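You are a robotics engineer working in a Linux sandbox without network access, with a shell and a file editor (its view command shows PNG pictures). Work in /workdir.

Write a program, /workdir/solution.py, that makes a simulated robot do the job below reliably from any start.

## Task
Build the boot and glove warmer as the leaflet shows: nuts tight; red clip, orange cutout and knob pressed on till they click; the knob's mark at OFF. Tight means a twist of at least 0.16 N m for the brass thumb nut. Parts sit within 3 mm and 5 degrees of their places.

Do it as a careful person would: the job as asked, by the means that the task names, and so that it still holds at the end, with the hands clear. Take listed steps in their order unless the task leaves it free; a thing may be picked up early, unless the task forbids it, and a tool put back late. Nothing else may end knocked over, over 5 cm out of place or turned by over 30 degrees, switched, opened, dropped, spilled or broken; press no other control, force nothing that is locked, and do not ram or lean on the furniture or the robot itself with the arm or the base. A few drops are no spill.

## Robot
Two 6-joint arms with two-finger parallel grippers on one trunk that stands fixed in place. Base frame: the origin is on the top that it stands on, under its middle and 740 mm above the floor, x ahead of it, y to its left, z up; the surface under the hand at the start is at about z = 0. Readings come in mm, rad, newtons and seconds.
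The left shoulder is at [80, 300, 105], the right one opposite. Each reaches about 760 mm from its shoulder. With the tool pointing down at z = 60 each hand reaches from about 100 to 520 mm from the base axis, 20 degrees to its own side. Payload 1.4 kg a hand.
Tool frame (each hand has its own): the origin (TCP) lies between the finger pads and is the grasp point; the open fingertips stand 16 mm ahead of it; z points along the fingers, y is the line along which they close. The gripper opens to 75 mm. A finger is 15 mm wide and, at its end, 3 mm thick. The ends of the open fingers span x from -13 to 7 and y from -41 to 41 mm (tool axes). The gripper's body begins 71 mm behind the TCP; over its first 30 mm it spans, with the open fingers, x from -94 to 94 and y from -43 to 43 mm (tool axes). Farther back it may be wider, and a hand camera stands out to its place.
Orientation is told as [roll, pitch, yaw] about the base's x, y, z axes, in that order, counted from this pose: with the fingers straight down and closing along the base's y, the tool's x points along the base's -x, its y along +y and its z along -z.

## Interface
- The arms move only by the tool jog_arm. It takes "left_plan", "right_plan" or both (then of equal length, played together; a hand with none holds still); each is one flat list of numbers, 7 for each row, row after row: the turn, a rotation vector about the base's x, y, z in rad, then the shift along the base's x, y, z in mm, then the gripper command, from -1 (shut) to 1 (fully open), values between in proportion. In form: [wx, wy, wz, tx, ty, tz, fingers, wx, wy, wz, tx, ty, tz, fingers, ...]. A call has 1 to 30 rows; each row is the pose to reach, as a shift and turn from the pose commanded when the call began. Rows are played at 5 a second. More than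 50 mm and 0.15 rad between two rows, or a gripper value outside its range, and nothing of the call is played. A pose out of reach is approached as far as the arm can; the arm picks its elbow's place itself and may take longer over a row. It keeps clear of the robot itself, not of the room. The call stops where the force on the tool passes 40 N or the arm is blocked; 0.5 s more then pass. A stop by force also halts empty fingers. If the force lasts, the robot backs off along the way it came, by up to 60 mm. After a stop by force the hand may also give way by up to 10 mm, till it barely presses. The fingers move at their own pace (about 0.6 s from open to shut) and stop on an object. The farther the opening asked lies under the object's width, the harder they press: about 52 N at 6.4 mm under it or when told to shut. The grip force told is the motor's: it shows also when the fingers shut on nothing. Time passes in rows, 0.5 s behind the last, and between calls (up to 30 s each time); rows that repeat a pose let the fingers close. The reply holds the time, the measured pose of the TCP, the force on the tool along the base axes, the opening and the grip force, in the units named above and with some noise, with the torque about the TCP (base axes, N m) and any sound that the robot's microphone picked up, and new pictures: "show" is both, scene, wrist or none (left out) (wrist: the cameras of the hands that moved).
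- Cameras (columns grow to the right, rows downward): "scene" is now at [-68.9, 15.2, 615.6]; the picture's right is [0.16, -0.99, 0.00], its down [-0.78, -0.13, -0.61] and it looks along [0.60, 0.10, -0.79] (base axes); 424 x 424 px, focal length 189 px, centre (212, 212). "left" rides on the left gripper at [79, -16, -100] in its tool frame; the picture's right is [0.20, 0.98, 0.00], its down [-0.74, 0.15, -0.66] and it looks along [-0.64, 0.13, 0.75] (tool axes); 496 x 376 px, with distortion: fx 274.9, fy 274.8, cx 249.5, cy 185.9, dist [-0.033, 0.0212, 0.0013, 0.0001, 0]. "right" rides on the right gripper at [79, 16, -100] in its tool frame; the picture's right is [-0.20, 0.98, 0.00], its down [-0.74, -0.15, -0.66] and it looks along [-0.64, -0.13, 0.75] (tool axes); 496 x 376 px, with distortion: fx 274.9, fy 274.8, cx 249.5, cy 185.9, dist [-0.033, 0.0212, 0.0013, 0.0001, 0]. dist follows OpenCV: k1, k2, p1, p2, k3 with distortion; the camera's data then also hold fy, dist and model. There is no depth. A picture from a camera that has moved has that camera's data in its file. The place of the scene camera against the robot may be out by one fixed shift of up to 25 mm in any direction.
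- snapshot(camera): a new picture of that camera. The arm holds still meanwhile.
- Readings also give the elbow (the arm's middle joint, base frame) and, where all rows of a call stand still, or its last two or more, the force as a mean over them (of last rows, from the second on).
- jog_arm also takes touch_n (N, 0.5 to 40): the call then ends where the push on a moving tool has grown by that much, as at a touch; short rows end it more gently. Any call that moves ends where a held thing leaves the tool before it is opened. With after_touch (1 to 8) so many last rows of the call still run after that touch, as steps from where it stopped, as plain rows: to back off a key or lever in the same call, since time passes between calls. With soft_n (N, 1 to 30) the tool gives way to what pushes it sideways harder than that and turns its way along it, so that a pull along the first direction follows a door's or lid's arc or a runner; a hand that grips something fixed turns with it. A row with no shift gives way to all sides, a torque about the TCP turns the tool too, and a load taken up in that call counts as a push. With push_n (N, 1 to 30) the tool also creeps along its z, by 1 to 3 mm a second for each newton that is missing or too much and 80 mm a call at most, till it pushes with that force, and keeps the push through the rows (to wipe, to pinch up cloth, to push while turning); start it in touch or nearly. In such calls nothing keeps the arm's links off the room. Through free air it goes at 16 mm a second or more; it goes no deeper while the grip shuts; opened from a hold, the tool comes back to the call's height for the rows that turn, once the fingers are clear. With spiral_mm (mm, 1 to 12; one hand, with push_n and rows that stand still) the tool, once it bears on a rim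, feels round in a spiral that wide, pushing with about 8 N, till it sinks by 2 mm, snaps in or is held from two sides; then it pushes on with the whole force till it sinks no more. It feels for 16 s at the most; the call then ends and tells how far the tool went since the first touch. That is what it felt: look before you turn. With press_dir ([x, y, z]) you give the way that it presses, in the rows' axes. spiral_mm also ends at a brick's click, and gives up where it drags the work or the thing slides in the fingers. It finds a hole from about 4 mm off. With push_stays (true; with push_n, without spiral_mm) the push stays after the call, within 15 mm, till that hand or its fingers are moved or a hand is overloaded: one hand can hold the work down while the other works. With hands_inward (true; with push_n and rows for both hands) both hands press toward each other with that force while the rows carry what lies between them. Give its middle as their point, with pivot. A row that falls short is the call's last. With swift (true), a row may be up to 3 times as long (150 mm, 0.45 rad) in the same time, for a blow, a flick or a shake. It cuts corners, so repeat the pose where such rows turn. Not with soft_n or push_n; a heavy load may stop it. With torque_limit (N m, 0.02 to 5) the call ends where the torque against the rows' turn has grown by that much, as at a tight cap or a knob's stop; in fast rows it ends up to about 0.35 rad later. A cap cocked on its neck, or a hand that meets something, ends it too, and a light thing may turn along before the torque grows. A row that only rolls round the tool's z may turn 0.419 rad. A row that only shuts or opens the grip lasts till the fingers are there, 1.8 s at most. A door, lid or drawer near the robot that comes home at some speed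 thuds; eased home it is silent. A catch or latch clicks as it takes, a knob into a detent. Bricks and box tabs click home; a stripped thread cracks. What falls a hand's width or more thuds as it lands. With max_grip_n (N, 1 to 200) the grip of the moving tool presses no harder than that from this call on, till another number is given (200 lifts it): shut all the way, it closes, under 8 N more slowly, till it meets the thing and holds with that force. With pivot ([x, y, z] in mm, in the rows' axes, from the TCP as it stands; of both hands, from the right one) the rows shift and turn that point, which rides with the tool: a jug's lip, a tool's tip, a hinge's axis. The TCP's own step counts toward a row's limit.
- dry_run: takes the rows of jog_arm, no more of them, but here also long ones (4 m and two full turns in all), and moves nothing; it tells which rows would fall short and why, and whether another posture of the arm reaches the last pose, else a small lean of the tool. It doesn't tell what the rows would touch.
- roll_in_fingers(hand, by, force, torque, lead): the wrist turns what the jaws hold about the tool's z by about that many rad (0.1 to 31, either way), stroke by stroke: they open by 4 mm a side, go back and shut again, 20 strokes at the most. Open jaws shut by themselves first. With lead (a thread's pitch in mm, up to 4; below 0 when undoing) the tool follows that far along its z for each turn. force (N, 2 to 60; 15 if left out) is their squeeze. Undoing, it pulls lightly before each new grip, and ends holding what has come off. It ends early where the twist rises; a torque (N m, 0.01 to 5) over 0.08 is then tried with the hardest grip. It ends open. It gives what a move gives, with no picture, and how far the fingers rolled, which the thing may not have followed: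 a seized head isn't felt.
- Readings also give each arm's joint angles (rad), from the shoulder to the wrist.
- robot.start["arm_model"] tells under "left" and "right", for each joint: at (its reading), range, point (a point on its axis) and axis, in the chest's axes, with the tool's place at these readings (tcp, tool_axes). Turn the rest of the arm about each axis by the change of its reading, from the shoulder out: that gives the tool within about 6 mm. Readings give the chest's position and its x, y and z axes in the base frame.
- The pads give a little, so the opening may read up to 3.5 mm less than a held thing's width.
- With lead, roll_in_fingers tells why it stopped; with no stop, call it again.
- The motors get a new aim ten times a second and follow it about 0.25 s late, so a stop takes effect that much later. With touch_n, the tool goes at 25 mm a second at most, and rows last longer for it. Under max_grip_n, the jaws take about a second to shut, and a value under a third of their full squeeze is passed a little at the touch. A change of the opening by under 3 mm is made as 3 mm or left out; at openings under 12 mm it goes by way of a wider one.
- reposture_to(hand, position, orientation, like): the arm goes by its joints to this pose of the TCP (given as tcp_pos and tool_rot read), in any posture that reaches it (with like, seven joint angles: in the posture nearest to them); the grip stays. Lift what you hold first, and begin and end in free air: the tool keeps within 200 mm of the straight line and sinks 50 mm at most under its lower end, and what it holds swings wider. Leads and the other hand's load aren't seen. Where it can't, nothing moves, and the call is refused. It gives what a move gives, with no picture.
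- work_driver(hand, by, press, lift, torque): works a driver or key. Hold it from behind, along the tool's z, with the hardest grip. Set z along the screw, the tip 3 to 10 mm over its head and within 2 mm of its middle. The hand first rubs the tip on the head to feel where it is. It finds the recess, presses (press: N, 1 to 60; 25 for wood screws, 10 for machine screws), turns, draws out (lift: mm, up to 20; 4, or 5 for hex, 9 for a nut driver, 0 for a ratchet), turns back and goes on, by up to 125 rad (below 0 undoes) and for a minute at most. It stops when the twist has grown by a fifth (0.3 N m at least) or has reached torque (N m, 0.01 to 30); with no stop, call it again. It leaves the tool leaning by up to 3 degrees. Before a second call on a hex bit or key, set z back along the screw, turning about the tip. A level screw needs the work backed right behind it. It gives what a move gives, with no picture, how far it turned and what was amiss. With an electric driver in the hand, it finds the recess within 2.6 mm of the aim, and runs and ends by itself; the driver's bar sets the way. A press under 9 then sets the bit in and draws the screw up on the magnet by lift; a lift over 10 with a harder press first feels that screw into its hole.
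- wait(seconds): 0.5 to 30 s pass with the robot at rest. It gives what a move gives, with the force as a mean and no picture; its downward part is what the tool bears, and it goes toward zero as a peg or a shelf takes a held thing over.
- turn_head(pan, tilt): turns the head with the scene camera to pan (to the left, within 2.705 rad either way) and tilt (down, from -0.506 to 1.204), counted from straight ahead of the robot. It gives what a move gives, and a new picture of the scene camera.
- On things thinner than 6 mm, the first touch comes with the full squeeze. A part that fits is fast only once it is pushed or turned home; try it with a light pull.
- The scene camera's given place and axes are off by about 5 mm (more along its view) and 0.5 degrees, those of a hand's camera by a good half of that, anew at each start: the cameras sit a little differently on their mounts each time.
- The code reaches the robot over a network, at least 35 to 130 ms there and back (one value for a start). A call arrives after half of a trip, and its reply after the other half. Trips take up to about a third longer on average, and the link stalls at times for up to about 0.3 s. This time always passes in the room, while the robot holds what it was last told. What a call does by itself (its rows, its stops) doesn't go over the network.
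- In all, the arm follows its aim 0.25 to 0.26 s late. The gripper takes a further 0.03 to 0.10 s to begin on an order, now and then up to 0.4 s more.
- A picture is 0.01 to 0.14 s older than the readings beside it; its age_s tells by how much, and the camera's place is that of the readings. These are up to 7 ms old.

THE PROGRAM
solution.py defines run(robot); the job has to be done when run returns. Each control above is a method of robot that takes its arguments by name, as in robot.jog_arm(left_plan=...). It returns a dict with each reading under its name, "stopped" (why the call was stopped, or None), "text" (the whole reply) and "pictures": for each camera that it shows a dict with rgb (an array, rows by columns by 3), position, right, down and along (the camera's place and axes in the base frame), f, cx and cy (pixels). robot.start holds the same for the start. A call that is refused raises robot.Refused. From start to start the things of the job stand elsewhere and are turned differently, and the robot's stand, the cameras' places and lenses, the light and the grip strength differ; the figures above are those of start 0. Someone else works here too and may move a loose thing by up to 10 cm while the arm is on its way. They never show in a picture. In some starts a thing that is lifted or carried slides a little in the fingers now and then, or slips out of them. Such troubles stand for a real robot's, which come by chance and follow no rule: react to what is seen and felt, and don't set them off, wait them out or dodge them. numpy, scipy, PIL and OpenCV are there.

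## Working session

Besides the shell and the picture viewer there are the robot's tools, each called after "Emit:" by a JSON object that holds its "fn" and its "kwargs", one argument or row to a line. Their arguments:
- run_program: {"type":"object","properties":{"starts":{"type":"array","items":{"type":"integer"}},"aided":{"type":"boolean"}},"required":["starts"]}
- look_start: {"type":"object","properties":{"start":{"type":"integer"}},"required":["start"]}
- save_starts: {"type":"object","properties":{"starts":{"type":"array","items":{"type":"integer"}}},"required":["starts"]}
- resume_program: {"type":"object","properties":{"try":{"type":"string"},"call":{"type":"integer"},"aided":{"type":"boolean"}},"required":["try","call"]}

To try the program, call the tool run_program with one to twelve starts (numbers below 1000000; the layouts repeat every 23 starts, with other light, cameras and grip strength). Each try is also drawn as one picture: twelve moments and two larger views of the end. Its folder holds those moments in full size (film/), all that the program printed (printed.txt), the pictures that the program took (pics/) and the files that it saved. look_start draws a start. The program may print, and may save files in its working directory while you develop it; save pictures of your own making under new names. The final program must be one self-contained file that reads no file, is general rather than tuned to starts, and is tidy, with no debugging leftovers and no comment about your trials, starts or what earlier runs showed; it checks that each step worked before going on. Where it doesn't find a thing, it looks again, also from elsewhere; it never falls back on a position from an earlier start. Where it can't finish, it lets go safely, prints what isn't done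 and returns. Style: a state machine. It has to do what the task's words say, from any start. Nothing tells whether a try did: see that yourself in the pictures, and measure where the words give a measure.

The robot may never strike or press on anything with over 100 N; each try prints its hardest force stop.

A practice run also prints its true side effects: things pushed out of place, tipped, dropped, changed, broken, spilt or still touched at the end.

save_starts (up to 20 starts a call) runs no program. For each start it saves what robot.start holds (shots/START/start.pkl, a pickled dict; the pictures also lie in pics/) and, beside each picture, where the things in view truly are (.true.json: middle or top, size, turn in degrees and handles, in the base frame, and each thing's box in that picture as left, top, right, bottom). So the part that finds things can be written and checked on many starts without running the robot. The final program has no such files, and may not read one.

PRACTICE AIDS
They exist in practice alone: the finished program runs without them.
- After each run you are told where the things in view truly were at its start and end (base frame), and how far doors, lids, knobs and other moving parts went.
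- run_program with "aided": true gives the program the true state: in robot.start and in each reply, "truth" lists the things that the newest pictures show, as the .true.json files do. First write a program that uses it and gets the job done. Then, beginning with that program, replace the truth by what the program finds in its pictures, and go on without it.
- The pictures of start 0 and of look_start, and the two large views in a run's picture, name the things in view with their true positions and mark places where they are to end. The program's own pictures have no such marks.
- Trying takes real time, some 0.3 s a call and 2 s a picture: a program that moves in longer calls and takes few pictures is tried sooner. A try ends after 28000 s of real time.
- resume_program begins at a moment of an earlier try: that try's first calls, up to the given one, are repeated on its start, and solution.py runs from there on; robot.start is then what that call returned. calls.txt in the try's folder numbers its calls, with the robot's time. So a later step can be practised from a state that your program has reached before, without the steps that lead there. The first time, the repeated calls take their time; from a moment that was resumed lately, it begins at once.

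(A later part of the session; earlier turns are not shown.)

Emit:
{"fn": "run_program", "kwargs": {
  "starts": [48,49,50,51,52,53,54,55,56,57,58,59]
}}

```text
start 48: the program ran to its end; ended at 1534 s after 808 calls; force stops 0; side effects: none; picture: runs/027_start48/film.png
truly, at the start (base frame, mm): white fan wheel middle [445.0, -145.0, 20.0], turned -90.0 degrees; copper heater block middle [332.0, -369.0, 26.0], turned -86.0 degrees; green dust filter middle [455.0, -280.0, 29.0], turned -90.0 degrees; black charcoal filter middle [486.0, -391.0, 23.0], turned 106.0 degrees; black warmer deck middle [235.0, 423.0, 22.0], turned 81.0 degrees; long air pipe middle [496.0, 447.0, 81.0], turned -3.0 degrees; blue boot nozzle middle [402.0, 452.0, 32.0], turned 0.0 degrees; short air pipe middle [411.0, 352.0, 51.0], turned -10.0 degrees; yellow glove nozzle middle [285.0, -235.0, 32.0], turned -90.0 degrees; long air pipe middle [485.0, 330.0, 81.0], turned -131.0 degrees; blue boot nozzle middle [470.0, 240.0, 32.0], turned -79.0 degrees; short air pipe middle [476.0, 167.0, 51.0], turned -32.0 degrees; yellow glove nozzle middle [218.0, -338.0, 32.0], turned 99.0 degrees; red fan clip middle [460.0, -92.0, 12.0], turned 175.0 degrees; orange thermal cutout middle [530.0, -219.0, 8.0], turned 36.0 degrees; brass thumb nut middle [413.0, -393.0, 8.0], turned 85.0 degrees
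truly, at the end (base frame, mm): black warmer deck middle [346.0, 56.0, 82.0], turned -90.0 degrees; long air pipe middle [388.0, 4.0, 147.0], turned -31.0 degrees; blue boot nozzle middle [387.0, 108.0, 232.0], turned -55.0 degrees; short air pipe middle [304.0, 108.0, 117.0], turned -116.0 degrees; yellow glove nozzle middle [304.0, 108.0, 172.0], turned -17.0 degrees; long air pipe middle [388.0, 108.0, 147.0], turned -165.0 degrees; blue boot nozzle middle [388.0, 4.0, 232.0], turned -137.0 degrees; short air pipe middle [304.0, 4.0, 117.0], turned -60.0 degrees; yellow glove nozzle middle [303.0, 4.0, 172.0], turned 89.0 degrees; brass thumb nut middle [345.0, -52.0, 80.0], turned 128.0 degrees; brass thumb nut middle [346.0, 164.0, 80.0], turned -173.0 degrees; white timer knob middle [235.0, 56.0, 46.0], turned -90.0 degrees

start 49: the program ran to its end; ended at 1681 s after 885 calls; force stops 0; side effects: none; picture: runs/027_start49/film.png
truly, at the start (base frame, mm): white fan wheel middle [445.0, -95.0, 20.0], turned -90.0 degrees; copper heater block middle [478.0, -163.0, 26.0], turned -94.0 degrees; green dust filter middle [345.0, -355.0, 6.0], turned -61.0 degrees; black charcoal filter middle [473.0, -344.0, 23.0], turned 83.0 degrees; black warmer deck middle [275.0, 395.0, 22.0], turned -90.0 degrees; long air pipe middle [493.0, 412.0, 81.0], turned -55.0 degrees; blue boot nozzle middle [401.0, 436.0, 32.0], turned 139.0 degrees; yellow glove nozzle middle [285.0, -185.0, 32.0], turned -90.0 degrees; long air pipe middle [517.0, 517.0, 75.0], turned -179.0 degrees; blue boot nozzle middle [400.0, 335.0, 32.0], turned -90.0 degrees; short air pipe middle [394.0, 273.0, 51.0], turned -77.0 degrees; yellow glove nozzle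 middle [268.0, -292.0, 32.0], turned -124.0 degrees; orange thermal cutout middle [460.0, -304.0, 14.0], turned 146.0 degrees; brass thumb nut middle [442.0, -229.0, 14.0], turned -4.0 degrees; brass thumb nut middle [349.0, -263.0, 14.0], turned 48.0 degrees; white timer knob middle [285.0, -95.0, 16.0], turned -90.0 degrees
truly, at the end (base frame, mm): black warmer deck middle [344.0, 105.0, 82.0], turned -91.0 degrees; long air pipe middle [387.0, 156.0, 147.0], turned -99.0 degrees; blue boot nozzle middle [386.0, 51.0, 232.0], turned 52.0 degrees; short air pipe middle [301.0, 53.0, 117.0], turned -163.0 degrees; yellow glove nozzle middle [302.0, 158.0, 172.0], turned -54.0 degrees; long air pipe middle [385.0, 51.0, 147.0], turned 178.0 degrees; blue boot nozzle middle [387.0, 156.0, 232.0], turned -127.0 degrees; short air pipe middle [303.0, 158.0, 117.0], turned -97.0 degrees; yellow glove nozzle middle [300.0, 53.0, 172.0], turned -39.0 degrees; brass thumb nut middle [342.0, -3.0, 80.0], turned -53.0 degrees; brass thumb nut middle [345.0, 213.0, 80.0], turned 26.0 degrees; white timer knob middle [234.0, 106.0, 46.0], turned -90.0 degrees; grey warmer case middle [319.0, 105.0, 47.0], turned -91.0 degrees; brown parts board middle [345.0, 105.0, 11.0], turned -90.0 degrees

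start 50: the program ran to its end; ended at 1644 s after 857 calls; force stops 0; side effects: none; picture: runs/027_start50/film.png
truly, at the start (base frame, mm): white fan wheel middle [461.0, -383.0, 20.0], turned -33.0 degrees; copper heater block middle [455.0, -475.0, 26.0], turned -90.0 degrees; green dust filter middle [385.0, -637.0, 23.0], turned -92.0 degrees; black charcoal filter middle [455.0, -585.0, 29.0], turned -90.0 degrees; black warmer deck middle [210.0, 74.0, 22.0], turned 160.0 degrees; long air pipe middle [436.0, 330.0, 15.0], turned 177.0 degrees; blue boot nozzle middle [392.0, 135.0, 32.0], turned -2.0 degrees; short air pipe middle [519.0, 218.0, 45.0], turned -161.0 degrees; yellow glove nozzle middle [285.0, -485.0, 32.0], turned -90.0 degrees; long air pipe middle [486.0, 167.0, 81.0], turned -82.0 degrees; blue boot nozzle middle [405.0, 3.0, 32.0], turned 95.0 degrees; short air pipe middle [476.0, -146.0, 51.0], turned 160.0 degrees; yellow glove nozzle middle [285.0, -565.0, 32.0], turned -90.0 degrees; orange thermal cutout middle [455.0, -553.0, 14.0], turned 130.0 degrees; brass thumb nut middle [485.0, -630.0, 11.0], turned -147.0 degrees; brass thumb nut middle [351.0, -573.0, 14.0], turned 117.0 degrees
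truly, at the end (base frame, mm): black warmer deck middle [346.0, -195.0, 82.0], turned -90.0 degrees; long air pipe middle [388.0, -247.0, 147.0], turned -63.0 degrees; blue boot nozzle middle [389.0, -245.0, 232.0], turned -35.0 degrees; short air pipe middle [304.0, -247.0, 117.0], turned 48.0 degrees; yellow glove nozzle middle [303.0, -143.0, 172.0], turned -25.0 degrees; long air pipe middle [388.0, -143.0, 147.0], turned -151.0 degrees; blue boot nozzle middle [388.0, -143.0, 232.0], turned 117.0 degrees; short air pipe middle [304.0, -143.0, 117.0], turned 163.0 degrees; yellow glove nozzle middle [304.0, -247.0, 172.0], turned -25.0 degrees; brass thumb nut middle [345.0, -303.0, 80.0], turned 174.0 degrees; brass thumb nut middle [346.0, -87.0, 80.0], turned 121.0 degrees; white timer knob middle [236.0, -194.0, 46.0], turned -89.0 degrees; grey warmer case middle [321.0, -195.0, 47.0], turned -90.0 degrees; brown parts board middle [345.0, -195.0, 11.0], turned -90.0 degrees

start 51: the program ran to its end; ended at 1489 s after 799 calls; force stops 0; side effects: none; picture: runs/027_start51/film.png
truly, at the start (base frame, mm): white fan wheel middle [450.0, -11.0, 20.0], turned -127.0 degrees; copper heater block middle [455.0, -75.0, 26.0], turned -90.0 degrees; green dust filter middle [496.0, -149.0, 29.0], turned 124.0 degrees; black charcoal filter middle [474.0, -216.0, 29.0], turned 106.0 degrees; black warmer deck middle [239.0, 502.0, 22.0], turned 67.0 degrees; long air pipe middle [574.0, 699.0, 15.0], turned 133.0 degrees; blue boot nozzle middle [515.0, 493.0, 29.0], turned 97.0 degrees; yellow glove nozzle middle [285.0, -85.0, 32.0], turned -90.0 degrees; long air pipe middle [444.0, 441.0, 81.0], turned 119.0 degrees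; blue boot nozzle middle [472.0, 208.0, 32.0], turned 30.0 degrees; short air pipe middle [397.0, 381.0, 51.0], turned 133.0 degrees; yellow glove nozzle middle [230.0, -190.0, 32.0], turned 82.0 degrees; brass thumb nut middle [375.0, -110.0, 14.0], turned -90.0 degrees; brass thumb nut middle [406.0, -205.0, 14.0], turned -153.0 degrees; white timer knob middle [296.0, -154.0, 16.0], turned 8.0 degrees; grey warmer case middle [320.0, 205.0, 47.0], turned -90.0 degrees
truly, at the end (base frame, mm): black warmer deck middle [346.0, 204.0, 82.0], turned -90.0 degrees; long air pipe middle [388.0, 152.0, 147.0], turned -82.0 degrees; blue boot nozzle middle [389.0, 256.0, 232.0], turned 93.0 degrees; short air pipe middle [304.0, 152.0, 117.0], turned 79.0 degrees; yellow glove nozzle middle [303.0, 256.0, 172.0], turned -43.0 degrees; long air pipe middle [389.0, 256.0, 147.0], turned 99.0 degrees; blue boot nozzle middle [388.0, 151.0, 232.0], turned 98.0 degrees; short air pipe middle [304.0, 256.0, 117.0], turned 143.0 degrees; yellow glove nozzle middle [303.0, 152.0, 172.0], turned 120.0 degrees; brass thumb nut middle [345.0, 313.0, 80.0], turned 26.0 degrees; brass thumb nut middle [346.0, 97.0, 80.0], turned -170.0 degrees; white timer knob middle [235.0, 204.0, 46.0], turned -89.0 degrees; grey warmer case middle [320.0, 204.0, 47.0], turned -90.0 degrees; brown parts board middle [345.0, 205.0, 11.0], turned -90.0 degrees

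start 52: the program ran to its end; ended at 1446 s after 769 calls; force stops 0; side effects: none; picture: runs/027_start52/film.png
truly, at the start (base frame, mm): white fan wheel middle [445.0, 5.0, 20.0], turned -90.0 degrees; copper heater block middle [461.0, -134.0, 26.0], turned 133.0 degrees; green dust filter middle [304.0, -260.0, 6.0], turned -93.0 degrees; black charcoal filter middle [516.0, -222.0, 23.0], turned 155.0 degrees; black warmer deck middle [220.0, 508.0, 22.0], turned -131.0 degrees; long air pipe middle [517.0, 529.0, 75.0], turned -79.0 degrees; short air pipe middle [519.0, 474.0, 45.0], turned 121.0 degrees; yellow glove nozzle middle [285.0, -85.0, 32.0], turned -90.0 degrees; long air pipe middle [597.0, 593.0, 15.0], turned 89.0 degrees; blue boot nozzle middle [400.0, 435.0, 32.0], turned -90.0 degrees; short air pipe middle [468.0, 235.0, 51.0], turned -28.0 degrees; yellow glove nozzle middle [213.0, -167.0, 32.0], turned -160.0 degrees; orange thermal cutout middle [411.0, -58.0, 14.0], turned 147.0 degrees; brass thumb nut middle [386.0, -235.0, 8.0], turned 103.0 degrees; brass thumb nut middle [441.0, -197.0, 14.0], turned -118.0 degrees; white timer knob middle [285.0, 5.0, 16.0], turned -90.0 degrees
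truly, at the end (base frame, mm): black warmer deck middle [346.0, 206.0, 82.0], turned -90.0 degrees; long air pipe middle [387.0, 258.0, 147.0], turned -144.0 degrees; blue boot nozzle middle [389.0, 153.0, 232.0], turned -28.0 degrees; short air pipe middle [304.0, 154.0, 117.0], turned 70.0 degrees; yellow glove nozzle middle [303.0, 258.0, 172.0], turned -40.0 degrees; long air pipe middle [389.0, 154.0, 147.0], turned -70.0 degrees; blue boot nozzle middle [388.0, 257.0, 232.0], turned -110.0 degrees; short air pipe middle [303.0, 258.0, 117.0], turned -33.0 degrees; yellow glove nozzle middle [304.0, 154.0, 172.0], turned -122.0 degrees; brass thumb nut middle [345.0, 97.0, 80.0], turned -110.0 degrees; brass thumb nut middle [345.0, 313.0, 80.0], turned -138.0 degrees; white timer knob middle [235.0, 205.0, 46.0], turned -89.0 degrees; grey warmer case middle [320.0, 205.0, 47.0], turned -90.0 degrees; brown parts board middle [345.0, 205.0, 11.0], turned -90.0 degrees

start 53: the program ran to its end; ended at 1079 s after 449 calls; force stops 0; side effects: none; picture: runs/027_start53/film.png
truly, at the start (base frame, mm): white fan wheel middle [445.0, 5.0, 20.0], turned -90.0 degrees; copper heater block middle [494.0, -60.0, 26.0], turned 71.0 degrees; green dust filter middle [524.0, -136.0, 6.0], turned 64.0 degrees; black charcoal filter middle [409.0, -203.0, 29.0], turned 153.0 degrees; black warmer deck middle [201.0, 503.0, 22.0], turned -103.0 degrees; long air pipe middle [415.0, 727.0, 16.0], turned -180.0 degrees; short air pipe middle [421.0, 452.0, 51.0], turned -78.0 degrees; yellow glove nozzle middle [285.0, -85.0, 32.0], turned -90.0 degrees; long air pipe middle [588.0, 562.0, 16.0], turned 89.0 degrees; blue boot nozzle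 middle [391.0, 392.0, 32.0], turned -87.0 degrees; short air pipe middle [486.0, 169.0, 51.0], turned -174.0 degrees; yellow glove nozzle middle [285.0, -165.0, 32.0], turned -90.0 degrees; red fan clip middle [476.0, 109.0, 12.0], turned -153.0 degrees; orange thermal cutout middle [505.0, -240.0, 8.0], turned -157.0 degrees; brass thumb nut middle [428.0, -136.0, 14.0], turned 101.0 degrees; brass thumb nut middle [356.0, -245.0, 8.0], turned 173.0 degrees
truly, at the end (base frame, mm): white fan wheel middle [345.0, 267.0, 36.0], turned -112.0 degrees; copper heater block middle [344.0, 211.0, 32.0], turned 90.0 degrees; green dust filter middle [524.0, -136.0, 6.0], turned 64.0 degrees; black charcoal filter middle [409.0, -203.0, 29.0], turned 153.0 degrees; black warmer deck middle [201.0, 503.0, 22.0], turned -103.0 degrees; long air pipe middle [415.0, 727.0, 16.0], turned -180.0 degrees; blue boot nozzle middle [350.0, 512.0, 32.0], turned -25.0 degrees; short air pipe middle [421.0, 452.0, 51.0], turned -78.0 degrees; yellow glove nozzle middle [285.0, -85.0, 32.0], turned -90.0 degrees; long air pipe middle [588.0, 562.0, 16.0], turned 89.0 degrees; blue boot nozzle middle [391.0, 392.0, 32.0], turned -87.0 degrees; short air pipe middle [470.0, 191.0, 19.0], turned 162.0 degrees; yellow glove nozzle middle [285.0, -165.0, 32.0], turned -90.0 degrees; orange thermal cutout middle [399.0, 210.0, 27.0], turned -26.0 degrees; brass thumb nut middle [428.0, -136.0, 14.0], turned 101.0 degrees; brass thumb nut middle [356.0, -245.0, 8.0], turned 173.0 degrees

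start 54: the program ran to its end; ended at 1754 s after 928 calls; force stops 0; side effects: none; picture: runs/027_start54/film.png
truly, at the start (base frame, mm): white fan wheel middle [445.0, 5.0, 20.0], turned -90.0 degrees; copper heater block middle [460.0, -117.0, 26.0], turned 6.0 degrees; green dust filter middle [343.0, -253.0, 9.0], turned 90.0 degrees; black charcoal filter middle [537.0, -73.0, 8.0], turned -12.0 degrees; black warmer deck middle [212.0, 543.0, 22.0], turned -129.0 degrees; long air pipe middle [599.0, 621.0, 15.0], turned -88.0 degrees; blue boot nozzle middle [514.0, 518.0, 30.0], turned -114.0 degrees; short air pipe middle [398.0, 441.0, 51.0], turned -135.0 degrees; yellow glove nozzle middle [285.0, -85.0, 32.0], turned -90.0 degrees; blue boot nozzle middle [466.0, 154.0, 32.0], turned -145.0 degrees; short air pipe middle [479.0, 220.0, 51.0], turned 136.0 degrees; yellow glove nozzle middle [297.0, -191.0, 32.0], turned -52.0 degrees; brass thumb nut middle [375.0, -110.0, 14.0], turned -90.0 degrees; brass thumb nut middle [451.0, -241.0, 8.0], turned 160.0 degrees; white timer knob middle [285.0, 5.0, 16.0], turned -90.0 degrees; brown parts board middle [345.0, 205.0, 11.0], turned -90.0 degrees
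truly, at the end (base frame, mm): black warmer deck middle [346.0, 206.0, 82.0], turned -90.0 degrees; long air pipe middle [388.0, 154.0, 147.0], turned 135.0 degrees; blue boot nozzle middle [387.0, 257.0, 232.0], turned -118.0 degrees; short air pipe middle [304.0, 258.0, 117.0], turned -178.0 degrees; yellow glove nozzle middle [303.0, 258.0, 172.0], turned -48.0 degrees; long air pipe middle [388.0, 258.0, 147.0], turned -83.0 degrees; blue boot nozzle middle [388.0, 154.0, 232.0], turned 144.0 degrees; short air pipe middle [304.0, 154.0, 117.0], turned 122.0 degrees; yellow glove nozzle middle [304.0, 155.0, 172.0], turned -21.0 degrees; brass thumb nut middle [345.0, 313.0, 80.0], turned -117.0 degrees; brass thumb nut middle [345.0, 97.0, 80.0], turned -67.0 degrees; white timer knob middle [235.0, 205.0, 46.0], turned -88.0 degrees; grey warmer case middle [320.0, 205.0, 47.0], turned -90.0 degrees; brown parts board middle [345.0, 205.0, 11.0], turned -90.0 degrees
truly, parts that move: boot dryer key slides from 0 (shut) to 4 (open) mm: -0 at the start, -0 to -0 on the way, -0 at the end

start 55: the program ran to its end; ended at 1536 s after 783 calls; force stops 0; side effects: none; picture: runs/027_start55/film.png
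truly, at the start (base frame, mm): white fan wheel middle [407.0, -128.0, 20.0], turned -117.0 degrees; copper heater block middle [441.0, -392.0, 23.0], turned 177.0 degrees; green dust filter middle [423.0, -264.0, 29.0], turned 92.0 degrees; black charcoal filter middle [349.0, -340.0, 29.0], turned 8.0 degrees; black warmer deck middle [225.0, 345.0, 22.0], turned -90.0 degrees; long air pipe middle [400.0, 478.0, 81.0], turned -60.0 degrees; blue boot nozzle middle [369.0, 346.0, 32.0], turned -101.0 degrees; short air pipe middle [349.0, 290.0, 51.0], turned 156.0 degrees; yellow glove nozzle middle [235.0, -235.0, 32.0], turned -90.0 degrees; long air pipe middle [438.0, 356.0, 81.0], turned 34.0 degrees; blue boot nozzle middle [417.0, 193.0, 32.0], turned 173.0 degrees; short air pipe middle [405.0, 126.0, 51.0], turned -92.0 degrees; yellow glove nozzle middle [235.0, -315.0, 32.0], turned -90.0 degrees; orange thermal cutout middle [380.0, -393.0, 8.0], turned 27.0 degrees; brass thumb nut middle [325.0, -260.0, 14.0], turned -90.0 degrees; brass thumb nut middle [298.0, -394.0, 8.0], turned -39.0 degrees
truly, at the end (base frame, mm): black warmer deck middle [295.0, 53.0, 82.0], turned -90.0 degrees; long air pipe middle [338.0, 2.0, 147.0], turned -134.0 degrees; blue boot nozzle middle [336.0, 105.0, 232.0], turned -136.0 degrees; short air pipe middle [253.0, 105.0, 117.0], turned 123.0 degrees; yellow glove nozzle middle [254.0, 2.0, 172.0], turned 34.0 degrees; long air pipe middle [337.0, 106.0, 147.0], turned 4.0 degrees; blue boot nozzle middle [338.0, 2.0, 232.0], turned -119.0 degrees; short air pipe middle [254.0, 1.0, 117.0], turned -131.0 degrees; yellow glove nozzle middle [253.0, 105.0, 172.0], turned -115.0 degrees; brass thumb nut middle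 [295.0, 162.0, 80.0], turned -123.0 degrees; brass thumb nut middle [295.0, -54.0, 80.0], turned 71.0 degrees; white timer knob middle [185.0, 54.0, 46.0], turned -90.0 degrees; grey warmer case middle [270.0, 54.0, 47.0], turned -90.0 degrees

start 56: the program ran to its end; ended at 1565 s after 829 calls; force stops 0; side effects: none; picture: runs/027_start56/film.png
truly, at the start (base frame, mm): white fan wheel middle [445.0, 5.0, 20.0], turned -90.0 degrees; copper heater block middle [476.0, -71.0, 26.0], turned 119.0 degrees; green dust filter middle [384.0, -150.0, 29.0], turned -88.0 degrees; black charcoal filter middle [448.0, -216.0, 29.0], turned 143.0 degrees; black warmer deck middle [275.0, 495.0, 22.0], turned -90.0 degrees; long air pipe middle [601.0, 586.0, 15.0], turned 89.0 degrees; blue boot nozzle middle [424.0, 563.0, 32.0], turned -75.0 degrees; yellow glove nozzle middle [204.0, -178.0, 32.0], turned 145.0 degrees; long air pipe middle [597.0, 505.0, 15.0], turned 88.0 degrees; blue boot nozzle middle [400.0, 435.0, 32.0], turned -90.0 degrees; short air pipe middle [484.0, 128.0, 51.0], turned 94.0 degrees; yellow glove nozzle middle [274.0, -184.0, 32.0], turned 168.0 degrees; orange thermal cutout middle [420.0, -84.0, 14.0], turned -61.0 degrees; brass thumb nut middle [327.0, -240.0, 8.0], turned 40.0 degrees; brass thumb nut middle [385.0, -244.0, 8.0], turned 146.0 degrees; white timer knob middle [285.0, 5.0, 16.0], turned -90.0 degrees
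truly, at the end (base frame, mm): black warmer deck middle [345.0, 206.0, 82.0], turned -90.0 degrees; long air pipe middle [387.0, 154.0, 147.0], turned 109.0 degrees; blue boot nozzle middle [387.0, 154.0, 232.0], turned -136.0 degrees; short air pipe middle [303.0, 154.0, 117.0], turned -104.0 degrees; yellow glove nozzle middle [303.0, 257.0, 172.0], turned -158.0 degrees; long air pipe middle [387.0, 257.0, 147.0], turned -136.0 degrees; blue boot nozzle middle [386.0, 256.0, 232.0], turned -113.0 degrees; short air pipe middle [302.0, 258.0, 117.0], turned 106.0 degrees; yellow glove nozzle middle [303.0, 155.0, 172.0], turned 177.0 degrees; brass thumb nut middle [345.0, 313.0, 80.0], turned 41.0 degrees; brass thumb nut middle [345.0, 97.0, 80.0], turned 82.0 degrees; white timer knob middle [235.0, 205.0, 46.0], turned -89.0 degrees; grey warmer case middle [320.0, 205.0, 47.0], turned -90.0 degrees; brown parts board middle [345.0, 205.0, 11.0], turned -90.0 degrees

start 57: the program ran to its end; ended at 1749 s after 883 calls; force stops 0; side effects: none; picture: runs/027_start57/film.png
truly, at the start (base frame, mm): white fan wheel middle [445.0, 5.0, 20.0], turned -90.0 degrees; copper heater block middle [455.0, -75.0, 26.0], turned -90.0 degrees; green dust filter middle [446.0, -256.0, 6.0], turned 92.0 degrees; black charcoal filter middle [381.0, -260.0, 8.0], turned 119.0 degrees; black warmer deck middle [224.0, 533.0, 22.0], turned 113.0 degrees; long air pipe middle [440.0, 577.0, 81.0], turned 78.0 degrees; blue boot nozzle middle [529.0, 472.0, 26.0], turned 172.0 degrees; short air pipe middle [463.0, 493.0, 51.0], turned 95.0 degrees; yellow glove nozzle middle [285.0, -85.0, 32.0], turned -90.0 degrees; long air pipe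 middle [410.0, 507.0, 81.0], turned 1.0 degrees; blue boot nozzle middle [472.0, 383.0, 32.0], turned 77.0 degrees; short air pipe middle [466.0, 184.0, 51.0], turned 7.0 degrees; yellow glove nozzle middle [285.0, -165.0, 32.0], turned -90.0 degrees; orange thermal cutout middle [357.0, -167.0, 14.0], turned 156.0 degrees; brass thumb nut middle [469.0, -176.0, 14.0], turned 98.0 degrees; brass thumb nut middle [519.0, -177.0, 8.0], turned 65.0 degrees
truly, at the end (base frame, mm): black warmer deck middle [348.0, 204.0, 82.0], turned -90.0 degrees; long air pipe middle [390.0, 152.0, 147.0], turned -2.0 degrees; blue boot nozzle middle [391.0, 152.0, 232.0], turned 122.0 degrees; short air pipe middle [306.0, 152.0, 117.0], turned 27.0 degrees; yellow glove nozzle middle [306.0, 257.0, 172.0], turned -41.0 degrees; long air pipe middle [391.0, 256.0, 147.0], turned -21.0 degrees; blue boot nozzle middle [392.0, 255.0, 232.0], turned 65.0 degrees; short air pipe middle [306.0, 256.0, 117.0], turned 15.0 degrees; yellow glove nozzle middle [306.0, 152.0, 172.0], turned -57.0 degrees; brass thumb nut middle [349.0, 313.0, 80.0], turned 71.0 degrees; brass thumb nut middle [347.0, 97.0, 80.0], turned 20.0 degrees; white timer knob middle [238.0, 206.0, 46.0], turned -90.0 degrees; grey warmer case middle [323.0, 205.0, 47.0], turned -91.0 degrees; brown parts board middle [345.0, 205.0, 11.0], turned -90.0 degrees

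start 58: the program ran to its end; ended at 1771 s after 904 calls; force stops 0; side effects: none; picture: runs/027_start58/film.png
truly, at the start (base frame, mm): white fan wheel middle [445.0, 5.0, 20.0], turned -90.0 degrees; copper heater block middle [437.0, -124.0, 26.0], turned 149.0 degrees; green dust filter middle [528.0, -103.0, 9.0], turned 0.0 degrees; black charcoal filter middle [507.0, -59.0, 28.0], turned 98.0 degrees; black warmer deck middle [251.0, 546.0, 22.0], turned -88.0 degrees; short air pipe middle [439.0, 450.0, 51.0], turned 1.0 degrees; yellow glove nozzle middle [285.0, -85.0, 32.0], turned -90.0 degrees; long air pipe middle [489.0, 548.0, 81.0], turned -28.0 degrees; blue boot nozzle middle [469.0, 243.0, 32.0], turned 94.0 degrees; short air pipe middle [482.0, 306.0, 51.0], turned 133.0 degrees; yellow glove nozzle middle [192.0, -168.0, 32.0], turned 89.0 degrees; red fan clip middle [457.0, 128.0, 12.0], turned -140.0 degrees; orange thermal cutout middle [317.0, -231.0, 11.0], turned -42.0 degrees; brass thumb nut middle [517.0, -241.0, 8.0], turned 151.0 degrees; brass thumb nut middle [380.0, -233.0, 9.0], turned 10.0 degrees; white timer knob middle [285.0, 5.0, 16.0], turned -90.0 degrees
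truly, at the end (base frame, mm): black warmer deck middle [344.0, 205.0, 82.0], turned -90.0 degrees; long air pipe middle [386.0, 257.0, 147.0], turned -129.0 degrees; blue boot nozzle middle [387.0, 257.0, 232.0], turned -174.0 degrees; short air pipe middle [302.0, 257.0, 117.0], turned -29.0 degrees; yellow glove nozzle middle [301.0, 258.0, 172.0], turned -48.0 degrees; long air pipe middle [387.0, 153.0, 147.0], turned -83.0 degrees; blue boot nozzle middle [387.0, 153.0, 232.0], turned 125.0 degrees; short air pipe middle [303.0, 153.0, 117.0], turned 106.0 degrees; yellow glove nozzle middle [303.0, 154.0, 172.0], turned 135.0 degrees; brass thumb nut middle [345.0, 97.0, 80.0], turned 132.0 degrees; brass thumb nut middle [345.0, 313.0, 80.0], turned -4.0 degrees; white timer knob middle [235.0, 205.0, 46.0], turned -89.0 degrees; grey warmer case middle [320.0, 205.0, 47.0], turned -90.0 degrees; brown parts board middle [345.0, 205.0, 11.0], turned -90.0 degrees

start 59: the program ran to its end; ended at 1677 s after 860 calls; force stops 0; side effects: none; picture: runs/027_start59/film.png
truly, at the start (base frame, mm): white fan wheel middle [445.0, 5.0, 20.0], turned -90.0 degrees; copper heater block middle [472.0, -112.0, 26.0], turned -121.0 degrees; green dust filter middle [361.0, -239.0, 23.0], turned -106.0 degrees; black charcoal filter middle [455.0, -185.0, 29.0], turned -90.0 degrees; black warmer deck middle [193.0, 488.0, 22.0], turned -178.0 degrees; long air pipe middle [479.0, 727.0, 16.0], turned 180.0 degrees; yellow glove nozzle middle [198.0, -183.0, 32.0], turned 68.0 degrees; long air pipe middle [518.0, 535.0, 75.0], turned 20.0 degrees; blue boot nozzle middle [397.0, 395.0, 32.0], turned 132.0 degrees; short air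 pipe middle [465.0, 349.0, 51.0], turned 73.0 degrees; yellow glove nozzle middle [285.0, -165.0, 32.0], turned -90.0 degrees; orange thermal cutout middle [515.0, -217.0, 8.0], turned 53.0 degrees; brass thumb nut middle [392.0, -165.0, 14.0], turned 92.0 degrees; brass thumb nut middle [441.0, -237.0, 8.0], turned 173.0 degrees; white timer knob middle [285.0, 5.0, 16.0], turned -90.0 degrees; brown parts board middle [345.0, 205.0, 11.0], turned -90.0 degrees
truly, at the end (base frame, mm): black warmer deck middle [346.0, 206.0, 82.0], turned -90.0 degrees; long air pipe middle [388.0, 154.0, 147.0], turned -56.0 degrees; blue boot nozzle middle [387.0, 153.0, 232.0], turned -112.0 degrees; short air pipe middle [304.0, 258.0, 117.0], turned 59.0 degrees; yellow glove nozzle middle [303.0, 257.0, 172.0], turned 123.0 degrees; long air pipe middle [388.0, 258.0, 147.0], turned -60.0 degrees; blue boot nozzle middle [388.0, 257.0, 232.0], turned 120.0 degrees; short air pipe middle [304.0, 154.0, 117.0], turned 43.0 degrees; yellow glove nozzle middle [303.0, 153.0, 172.0], turned -47.0 degrees; brass thumb nut middle [345.0, 313.0, 80.0], turned 69.0 degrees; brass thumb nut middle [345.0, 97.0, 80.0], turned 82.0 degrees; white timer knob middle [235.0, 205.0, 46.0], turned -89.0 degrees; grey warmer case middle [320.0, 205.0, 47.0], turned -90.0 degrees; brown parts board middle [345.0, 205.0, 11.0], turned -90.0 degrees
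```

```bash
cd /workdir && grep -n -E "Setback|Fitted|found|==|Trace|Error|end;| c[0-9]+\.[0-9] w" runs/027_start53/log.txt | cut -c1-200 | head -120
```

```text
3:  145 found 26 views []
4:  145 == choose call 69
5:  145 orange cutout right c15.8 w16 t8>0 [ 174. -438.    8.]>[ -62. -508.    8.] hold[-24.  -0.  13.]
14:  188 == deliver call 79
20:  196 == choose call 86
21:  196 orange cutout right c9.6 w16 t37>53 [ -62. -506.    8.]>[-190. -165.    0.] hold[19. -0. 29.]
30:  220 == deliver call 96
36:  231 == choose call 103
37:  231 orange cutout left c4.0 w16 t15>15 [-188. -164.    0.]>[54.  5. 12.] hold[ 5. -0. 38.]
46:  249 == deliver call 112
64:Fitted the orange cutout.
65:  276 == choose call 128
66:  276 fan wheel left c3.8 w56 t15>15 [ 100. -200.    6.]>[ 0. 62. 22.] hold[ 4. -0. 26.]
75:  288 == deliver call 138
93:Fitted the fan wheel.
94:  318 == choose call 155
95:  318 heater left c5.0 w24 t31>30 [ 148. -266.    7.]>[ 0.  5. 12.] hold[15. -0. 35.]
104:  331 == choose call 165
105:  331 heater left c4.4 w24 t30>27 [ 150. -261.   36.]>[ 0.  5. 12.] hold[ 9.  1. 32.]
106:  331 == deliver call 165
108:Setback: the left arm was stopped: stopped in row 9 (left hand): the held thing left the tool; the commanded pose is now the measured one
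110:  336 == choose call 168
120:  356 found 3 views [('heater', array([ 116., -116.,   18.]))]
121:  356 == choose call 177
124:  364 == choose call 179
126:Setback: the heater isn't where it was
127:  364 == choose call 179
137:  412 found 3 views []
138:  412 == choose call 187
163:  452 found 8 views [('short pipe', array([125., -13.,  19.])), ('knob', array([ -60., -200.,   16.])), ('heater', array([ 119., -120.,   18.]))]
164:  452 == choose call 207
231:  567 found 22 views []
232:  567 == choose call 259
233:  567 heater right c12.4 w56 t45>45 [ 123. -100.   18.]>[-205. -210.    0.] hold[-21.  -0.  36.]
243:  614 == choose call 270
244:  614 heater right c4.4 w56 t43>45 [120. -96.  37.]>[-205. -210.    0.] hold[-21.   1.  45.]
245:  614 == deliver call 270
252:  630 == choose call 278
253:  630 heater left c3.7 w24 t8>8 [-202. -213.    0.]>[ 0.  5. 12.] hold[ 3. -0. 40.]
262:  650 == deliver call 289
278:Fitted the heater.
279:  676 == choose call 304
280:  676 red clip left c19.6 w16 t27>15 [167. -46.   8.]>[-225. -102.    8.] hold[ 5. -0. 15.]
287:Setback: the grasp on the red clip failed
288:  719 == choose call 314
289:  719 red clip left c18.5 w16 t22>0 [166. -47.   8.]>[-225. -102.    8.] hold[ 6. -0. 13.]
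293:Setback: the red clip isn't where it was
294:  753 == choose call 318
304:  769 found 3 views []
305:  769 == choose call 326
327:  806 found 7 views [('short pipe', array([125., -14.,  19.]))]
328:  806 == choose call 345
401:  926 found 24 views []
402:  926 == choose call 402
463: 1041 found 20 views []
464: 1041 == choose call 447
466: 1079 end; cpu 557 real 1700
```

```bash
cd /workdir && for s in 48 49 50 51 52 54 55 56 57 58 59; do echo "== $s: $(grep -c Fitted runs/027_start$s/log.txt) fitted, nudges $(grep -c settled runs/027_start$s/log.txt), resync $(grep -c resync runs/027_start$s/log.txt)"; grep -E "Setback|STOP|Trace" runs/027_start$s/log.txt | cut -c1-160; done
```

```text
== 48: 18 fitted, nudges 1, resync 26
  809 STOP ["left joints allow a turn about the tool's z of: [0.175, -4.189]", 'stopped in row 1 (left hand): the held thing left the tool; the commanded pose i
Setback: the left arm was stopped: stopped in row 1 (left hand): the held thing left the tool; the commanded pose is now the measured one
  833 STOP ["left joints allow a turn about the tool's z of: [3.84, -0.349]", 'stopped in row 5 (left hand): the torque grew by the amount asked; the commanded 
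 1081 STOP ["right joints allow a turn about the tool's z of: [4.014, -0.175]", 'stopped in row 3 (right hand): the torque grew by the amount asked; the command
== 49: 18 fitted, nudges 1, resync 29
Setback: the heater is held awkwardly
  986 STOP ["left joints allow a turn about the tool's z of: [0.873, -3.316]", 'stopped in row 12 (left hand): the torque grew by the amount asked; the commande
== 50: 18 fitted, nudges 1, resync 31
  769 STOP ["right joints allow a turn about the tool's z of: [3.84, -0.349]", 'stopped in row 3 (right hand): the torque grew by the amount asked; the commande
Setback: the thumb nut doesn't sit right
Setback: the thumb nut has moved
 1071 STOP ["right joints allow a turn about the tool's z of: [0.524, -3.665]", 'stopped in row 14 (right hand): the torque grew by the amount asked; the comman
 1326 STOP ["left joints allow a turn about the tool's z of: [1.222, -2.967]", 'heard: thud', 'stopped in row 8 (left hand): the held thing left the tool; the c
Setback: the left arm was stopped: stopped in row 8 (left hand): the held thing left the tool; the commanded pose is now the measured one
== 51: 18 fitted, nudges 1, resync 25
  761 STOP ["left joints allow a turn about the tool's z of: [0.524, -3.665]", 'stopped in row 15 (left hand): the torque grew by the amount asked; the commande
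  999 STOP ["left joints allow a turn about the tool's z of: [0.698, -3.491]", 'stopped in row 12 (left hand): the held thing left the tool; the commanded pose 
 1016 STOP ["left joints allow a turn about the tool's z of: [3.142, -1.047]", 'stopped in row 8 (left hand): the torque grew by the amount asked; the commanded
== 52: 18 fitted, nudges 0, resync 25
  802 STOP ["left joints allow a turn about the tool's z of: [0.698, -3.491]", 'stopped in row 13 (left hand): the torque grew by the amount asked; the commande
 1030 STOP ["left joints allow a turn about the tool's z of: [0.349, -3.84]", 'stopped in row 16 (left hand): the torque grew by the amount asked; the commanded
== 54: 18 fitted, nudges 5, resync 32
  895 STOP ["left joints allow a turn about the tool's z of: [0.175, -4.014]", 'stopped in row 17 (left hand): the torque grew by the amount asked; the commande
 1124 STOP ["left joints allow a turn about the tool's z of: [0.175, -3.84]", 'stopped in row 16 (left hand): the torque grew by the amount asked; the commanded
== 55: 18 fitted, nudges 1, resync 26
  799 STOP ["left joints allow a turn about the tool's z of: [4.014, -0.175]", 'stopped in row 3 (left hand): the torque grew by the amount asked; the commanded
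 1039 STOP ["right joints allow a turn about the tool's z of: [0.524, -3.665]", 'stopped in row 15 (right hand): the torque grew by the amount asked; the comman
Setback: the yellow nozzle isn't where it was
== 56: 18 fitted, nudges 3, resync 28
  810 STOP ["left joints allow a turn about the tool's z of: [0.873, -3.491]", 'stopped in row 12 (left hand): the torque grew by the amount asked; the commande
 1059 STOP ["left joints allow a turn about the tool's z of: [0.524, -3.665]", 'stopped in row 14 (left hand): the torque grew by the amount asked; the commande
== 57: 18 fitted, nudges 1, resync 32
Setback: the charcoal filter has moved
 1006 STOP ["left joints allow a turn about the tool's z of: [3.665, -0.524]", 'stopped in row 7 (left hand): the torque grew by the amount asked; the commanded
 1257 STOP ["left joints allow a turn about the tool's z of: [4.014, -0.175]", 'stopped in row 3 (left hand): the torque grew by the amount asked; the commanded
Setback: the long pipe has moved
Setback: the long pipe isn't where it was
== 58: 18 fitted, nudges 1, resync 33
Setback: the fan wheel isn't where it was
Setback: the charcoal filter has moved
  612 STOP ["left joints allow a turn about the tool's z of: [2.793, -1.396]", 'stopped in row 5 (left hand): the held thing left the tool; the commanded pose i
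Setback: the left arm was stopped: stopped in row 5 (left hand): the held thing left the tool; the commanded pose is now the measured one
Setback: the deck isn't where it was
 1072 STOP ["left joints allow a turn about the tool's z of: [0.873, -3.491]", 'stopped in row 12 (left hand): the torque grew by the amount asked; the commande
 1310 STOP ["left joints allow a turn about the tool's z of: [0.698, -3.491]", 'stopped in row 13 (left hand): the torque grew by the amount asked; the commande
== 59: 18 fitted, nudges 3, resync 29
  820 STOP ["left joints allow a turn about the tool's z of: [0.524, -3.665]", 'stopped in row 15 (left hand): the torque grew by the amount asked; the commande
 1066 STOP ["left joints allow a turn about the tool's z of: [0.524, -3.665]", 'stopped in row 15 (left hand): the torque grew by the amount asked; the commande
Setback: the long pipe doesn't sit right
Setback: the long pipe has moved
```

```bash
cd /workdir && sed -n '95,125p;279,296p' runs/027_start53/log.txt | cut -c1-260; cat fv.py; python3 fv.py 027_start53 $(grep -o 'view [0-9]*' runs/027_start53/log.txt | awk '{print $2}' | awk '($1>=156&&$1<=179)' | tr '\n' ' ')
```

```text
  318 heater left c5.0 w24 t31>30 [ 148. -266.    7.]>[ 0.  5. 12.] hold[15. -0. 35.]
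  320   resync [ 0.3  1.   0.  -1.8 -0.8 -6.3] []
  324   [view 159]
  324   near ['0.82/90/0.46', '0.81/91/0.46', '0.76/94/0.48', '0.79/94/0.47', '0.35/100/0.23', '0.31/94/0.19'] 0 0.84 [ 1.4 -0.4  0.6  1.1  0.2 -1. ]
  327   trim [ 0.3  0.4  0.1 -1.8  0.4 -3.7]
  328   trim [-0.6 -0.6  0.   2.1 -3.1  5.3]
  329   closed 23.4 24 [ 0.6  0.6 -0.  -2.1  3.1 -5.3]
  331   [view 165]
  331   hold 0.45 77 [-1.7 -2.   0.1 -1.2  1.1 -0.2]
  331 == choose call 165
  331 heater left c4.4 w24 t30>27 [ 150. -261.   36.]>[ 0.  5. 12.] hold[ 9.  1. 32.]
  331 == deliver call 165
  334 STOP ["left joints allow a turn about the tool's z of: [2.443, -1.745]", 'stopped in row 9 (left hand): the held thing left the tool; the commanded pose is now the measured one'] [-0.3 -0.1  2.2  0.7  0.1  0.3] [-0.5  0.1  1.5  0.8  0.2  0.3]
Setback: the left arm was stopped: stopped in row 9 (left hand): the held thing left the tool; the commanded pose is now the measured one
  335   resync [-0.  -0.  -0.   0.  -0.1 -0. ] []
  336 == choose call 168
  342   [view 171]
  350   [view 174]
  356   [view 177]
  356   case 0.74 542 [-0.1  0.2 -0.1 -0.6 -0.3  0.1] sight 0.73 664
  356   seating 0.42 90 [-0.8 -0.2 -0.8 -0.1 -0.1 -1. ]
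  356   case 0.74 732 [ 0.3 -0.3  0.1 -0.1  0.3  0.1] sight 0.73 831
  356   seating 0.33 96 [ 2.7  0.1  1.4  0.  -0.1  0.1]
  356   case 0.76 888 [ 0.2 -0.3  0.   0.6  0.4  0.2] sight 0.77 1058
  356   seating 0.42 73 [-0.9  3.  -1.4  0.4  0.2 -3.8]
  356 found 3 views [('heater', array([ 116., -116.,   18.]))]
  356 == choose call 177
  364   [view 179]
  364   case 0.71 1013 [ 0.2 -0.2 -0.   0.5  0.4 -0.1] sight 0.72 1106
  364 == choose call 179
  364 None
  676 == choose call 304
  676 red clip left c19.6 w16 t27>15 [167. -46.   8.]>[-225. -102.    8.] hold[ 5. -0. 15.]
  707   resync [ 0.2  0.5 -0.2  0.5  1.  -5. ] []
  711   [view 308]
  711   near ['0.66/77/0.58', '0.65/77/0.56', '0.41/62/0.57', '0.51/52/0.57', '0.47/59/0.57', '0.39/70/0.67'] 0 0.68 [-0.1 -0.   0.3 -1.  -0.5 -0.1]
  714   trim [ 0.1  0.5  0.5 -0.7  1.4 -5.7]
  716   trim [ 0.4  0.7 -0.1 -1.2  0.7 -5.7]
  716   closed 0.0 16 [-0.2 -1.7  0.3  5.9 -0.4  7.8]
Setback: the grasp on the red clip failed
  719 == choose call 314
  719 red clip left c18.5 w16 t22>0 [166. -47.   8.]>[-225. -102.    8.] hold[ 6. -0. 13.]
  750   resync [-0.   0.6 -0.1  0.3 -0.6 -9.1] []
  753   [view 318]
  753   near ['0.20/77/-1.00', '0.45/38/0.00', '0.28/58/-0.99', '0.51/24/-0.54', '0.00/0/0.00', '0.19/8/0.00'] 0 0.17 [-0.1 -0.   0.5 -0.9 -0.2 -0. ]
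Setback: the red clip isn't where it was
  753 == choose call 318
  762   [view 322]
  766   [view 324]
from vw import *
run=sys.argv[1];ims=[]
for n in sys.argv[2:]:
    v=getview(run,n);im=overlay(v,v.parts+[(CASE,v.d['case'])] if False else [(k.solid,T) for k,T in v.parts]+[(CASE,v.d['case'])],1)
    cv2.putText(im,str(n),(4,14),0,.5,(0,255,255));ims.append(im)
while len(ims)%2: ims.append(ims[0]*0)
cv2.imwrite('v/m.png',np.vstack([np.hstack(ims[i:i+2]) for i in range(0,len(ims),2)]))
```

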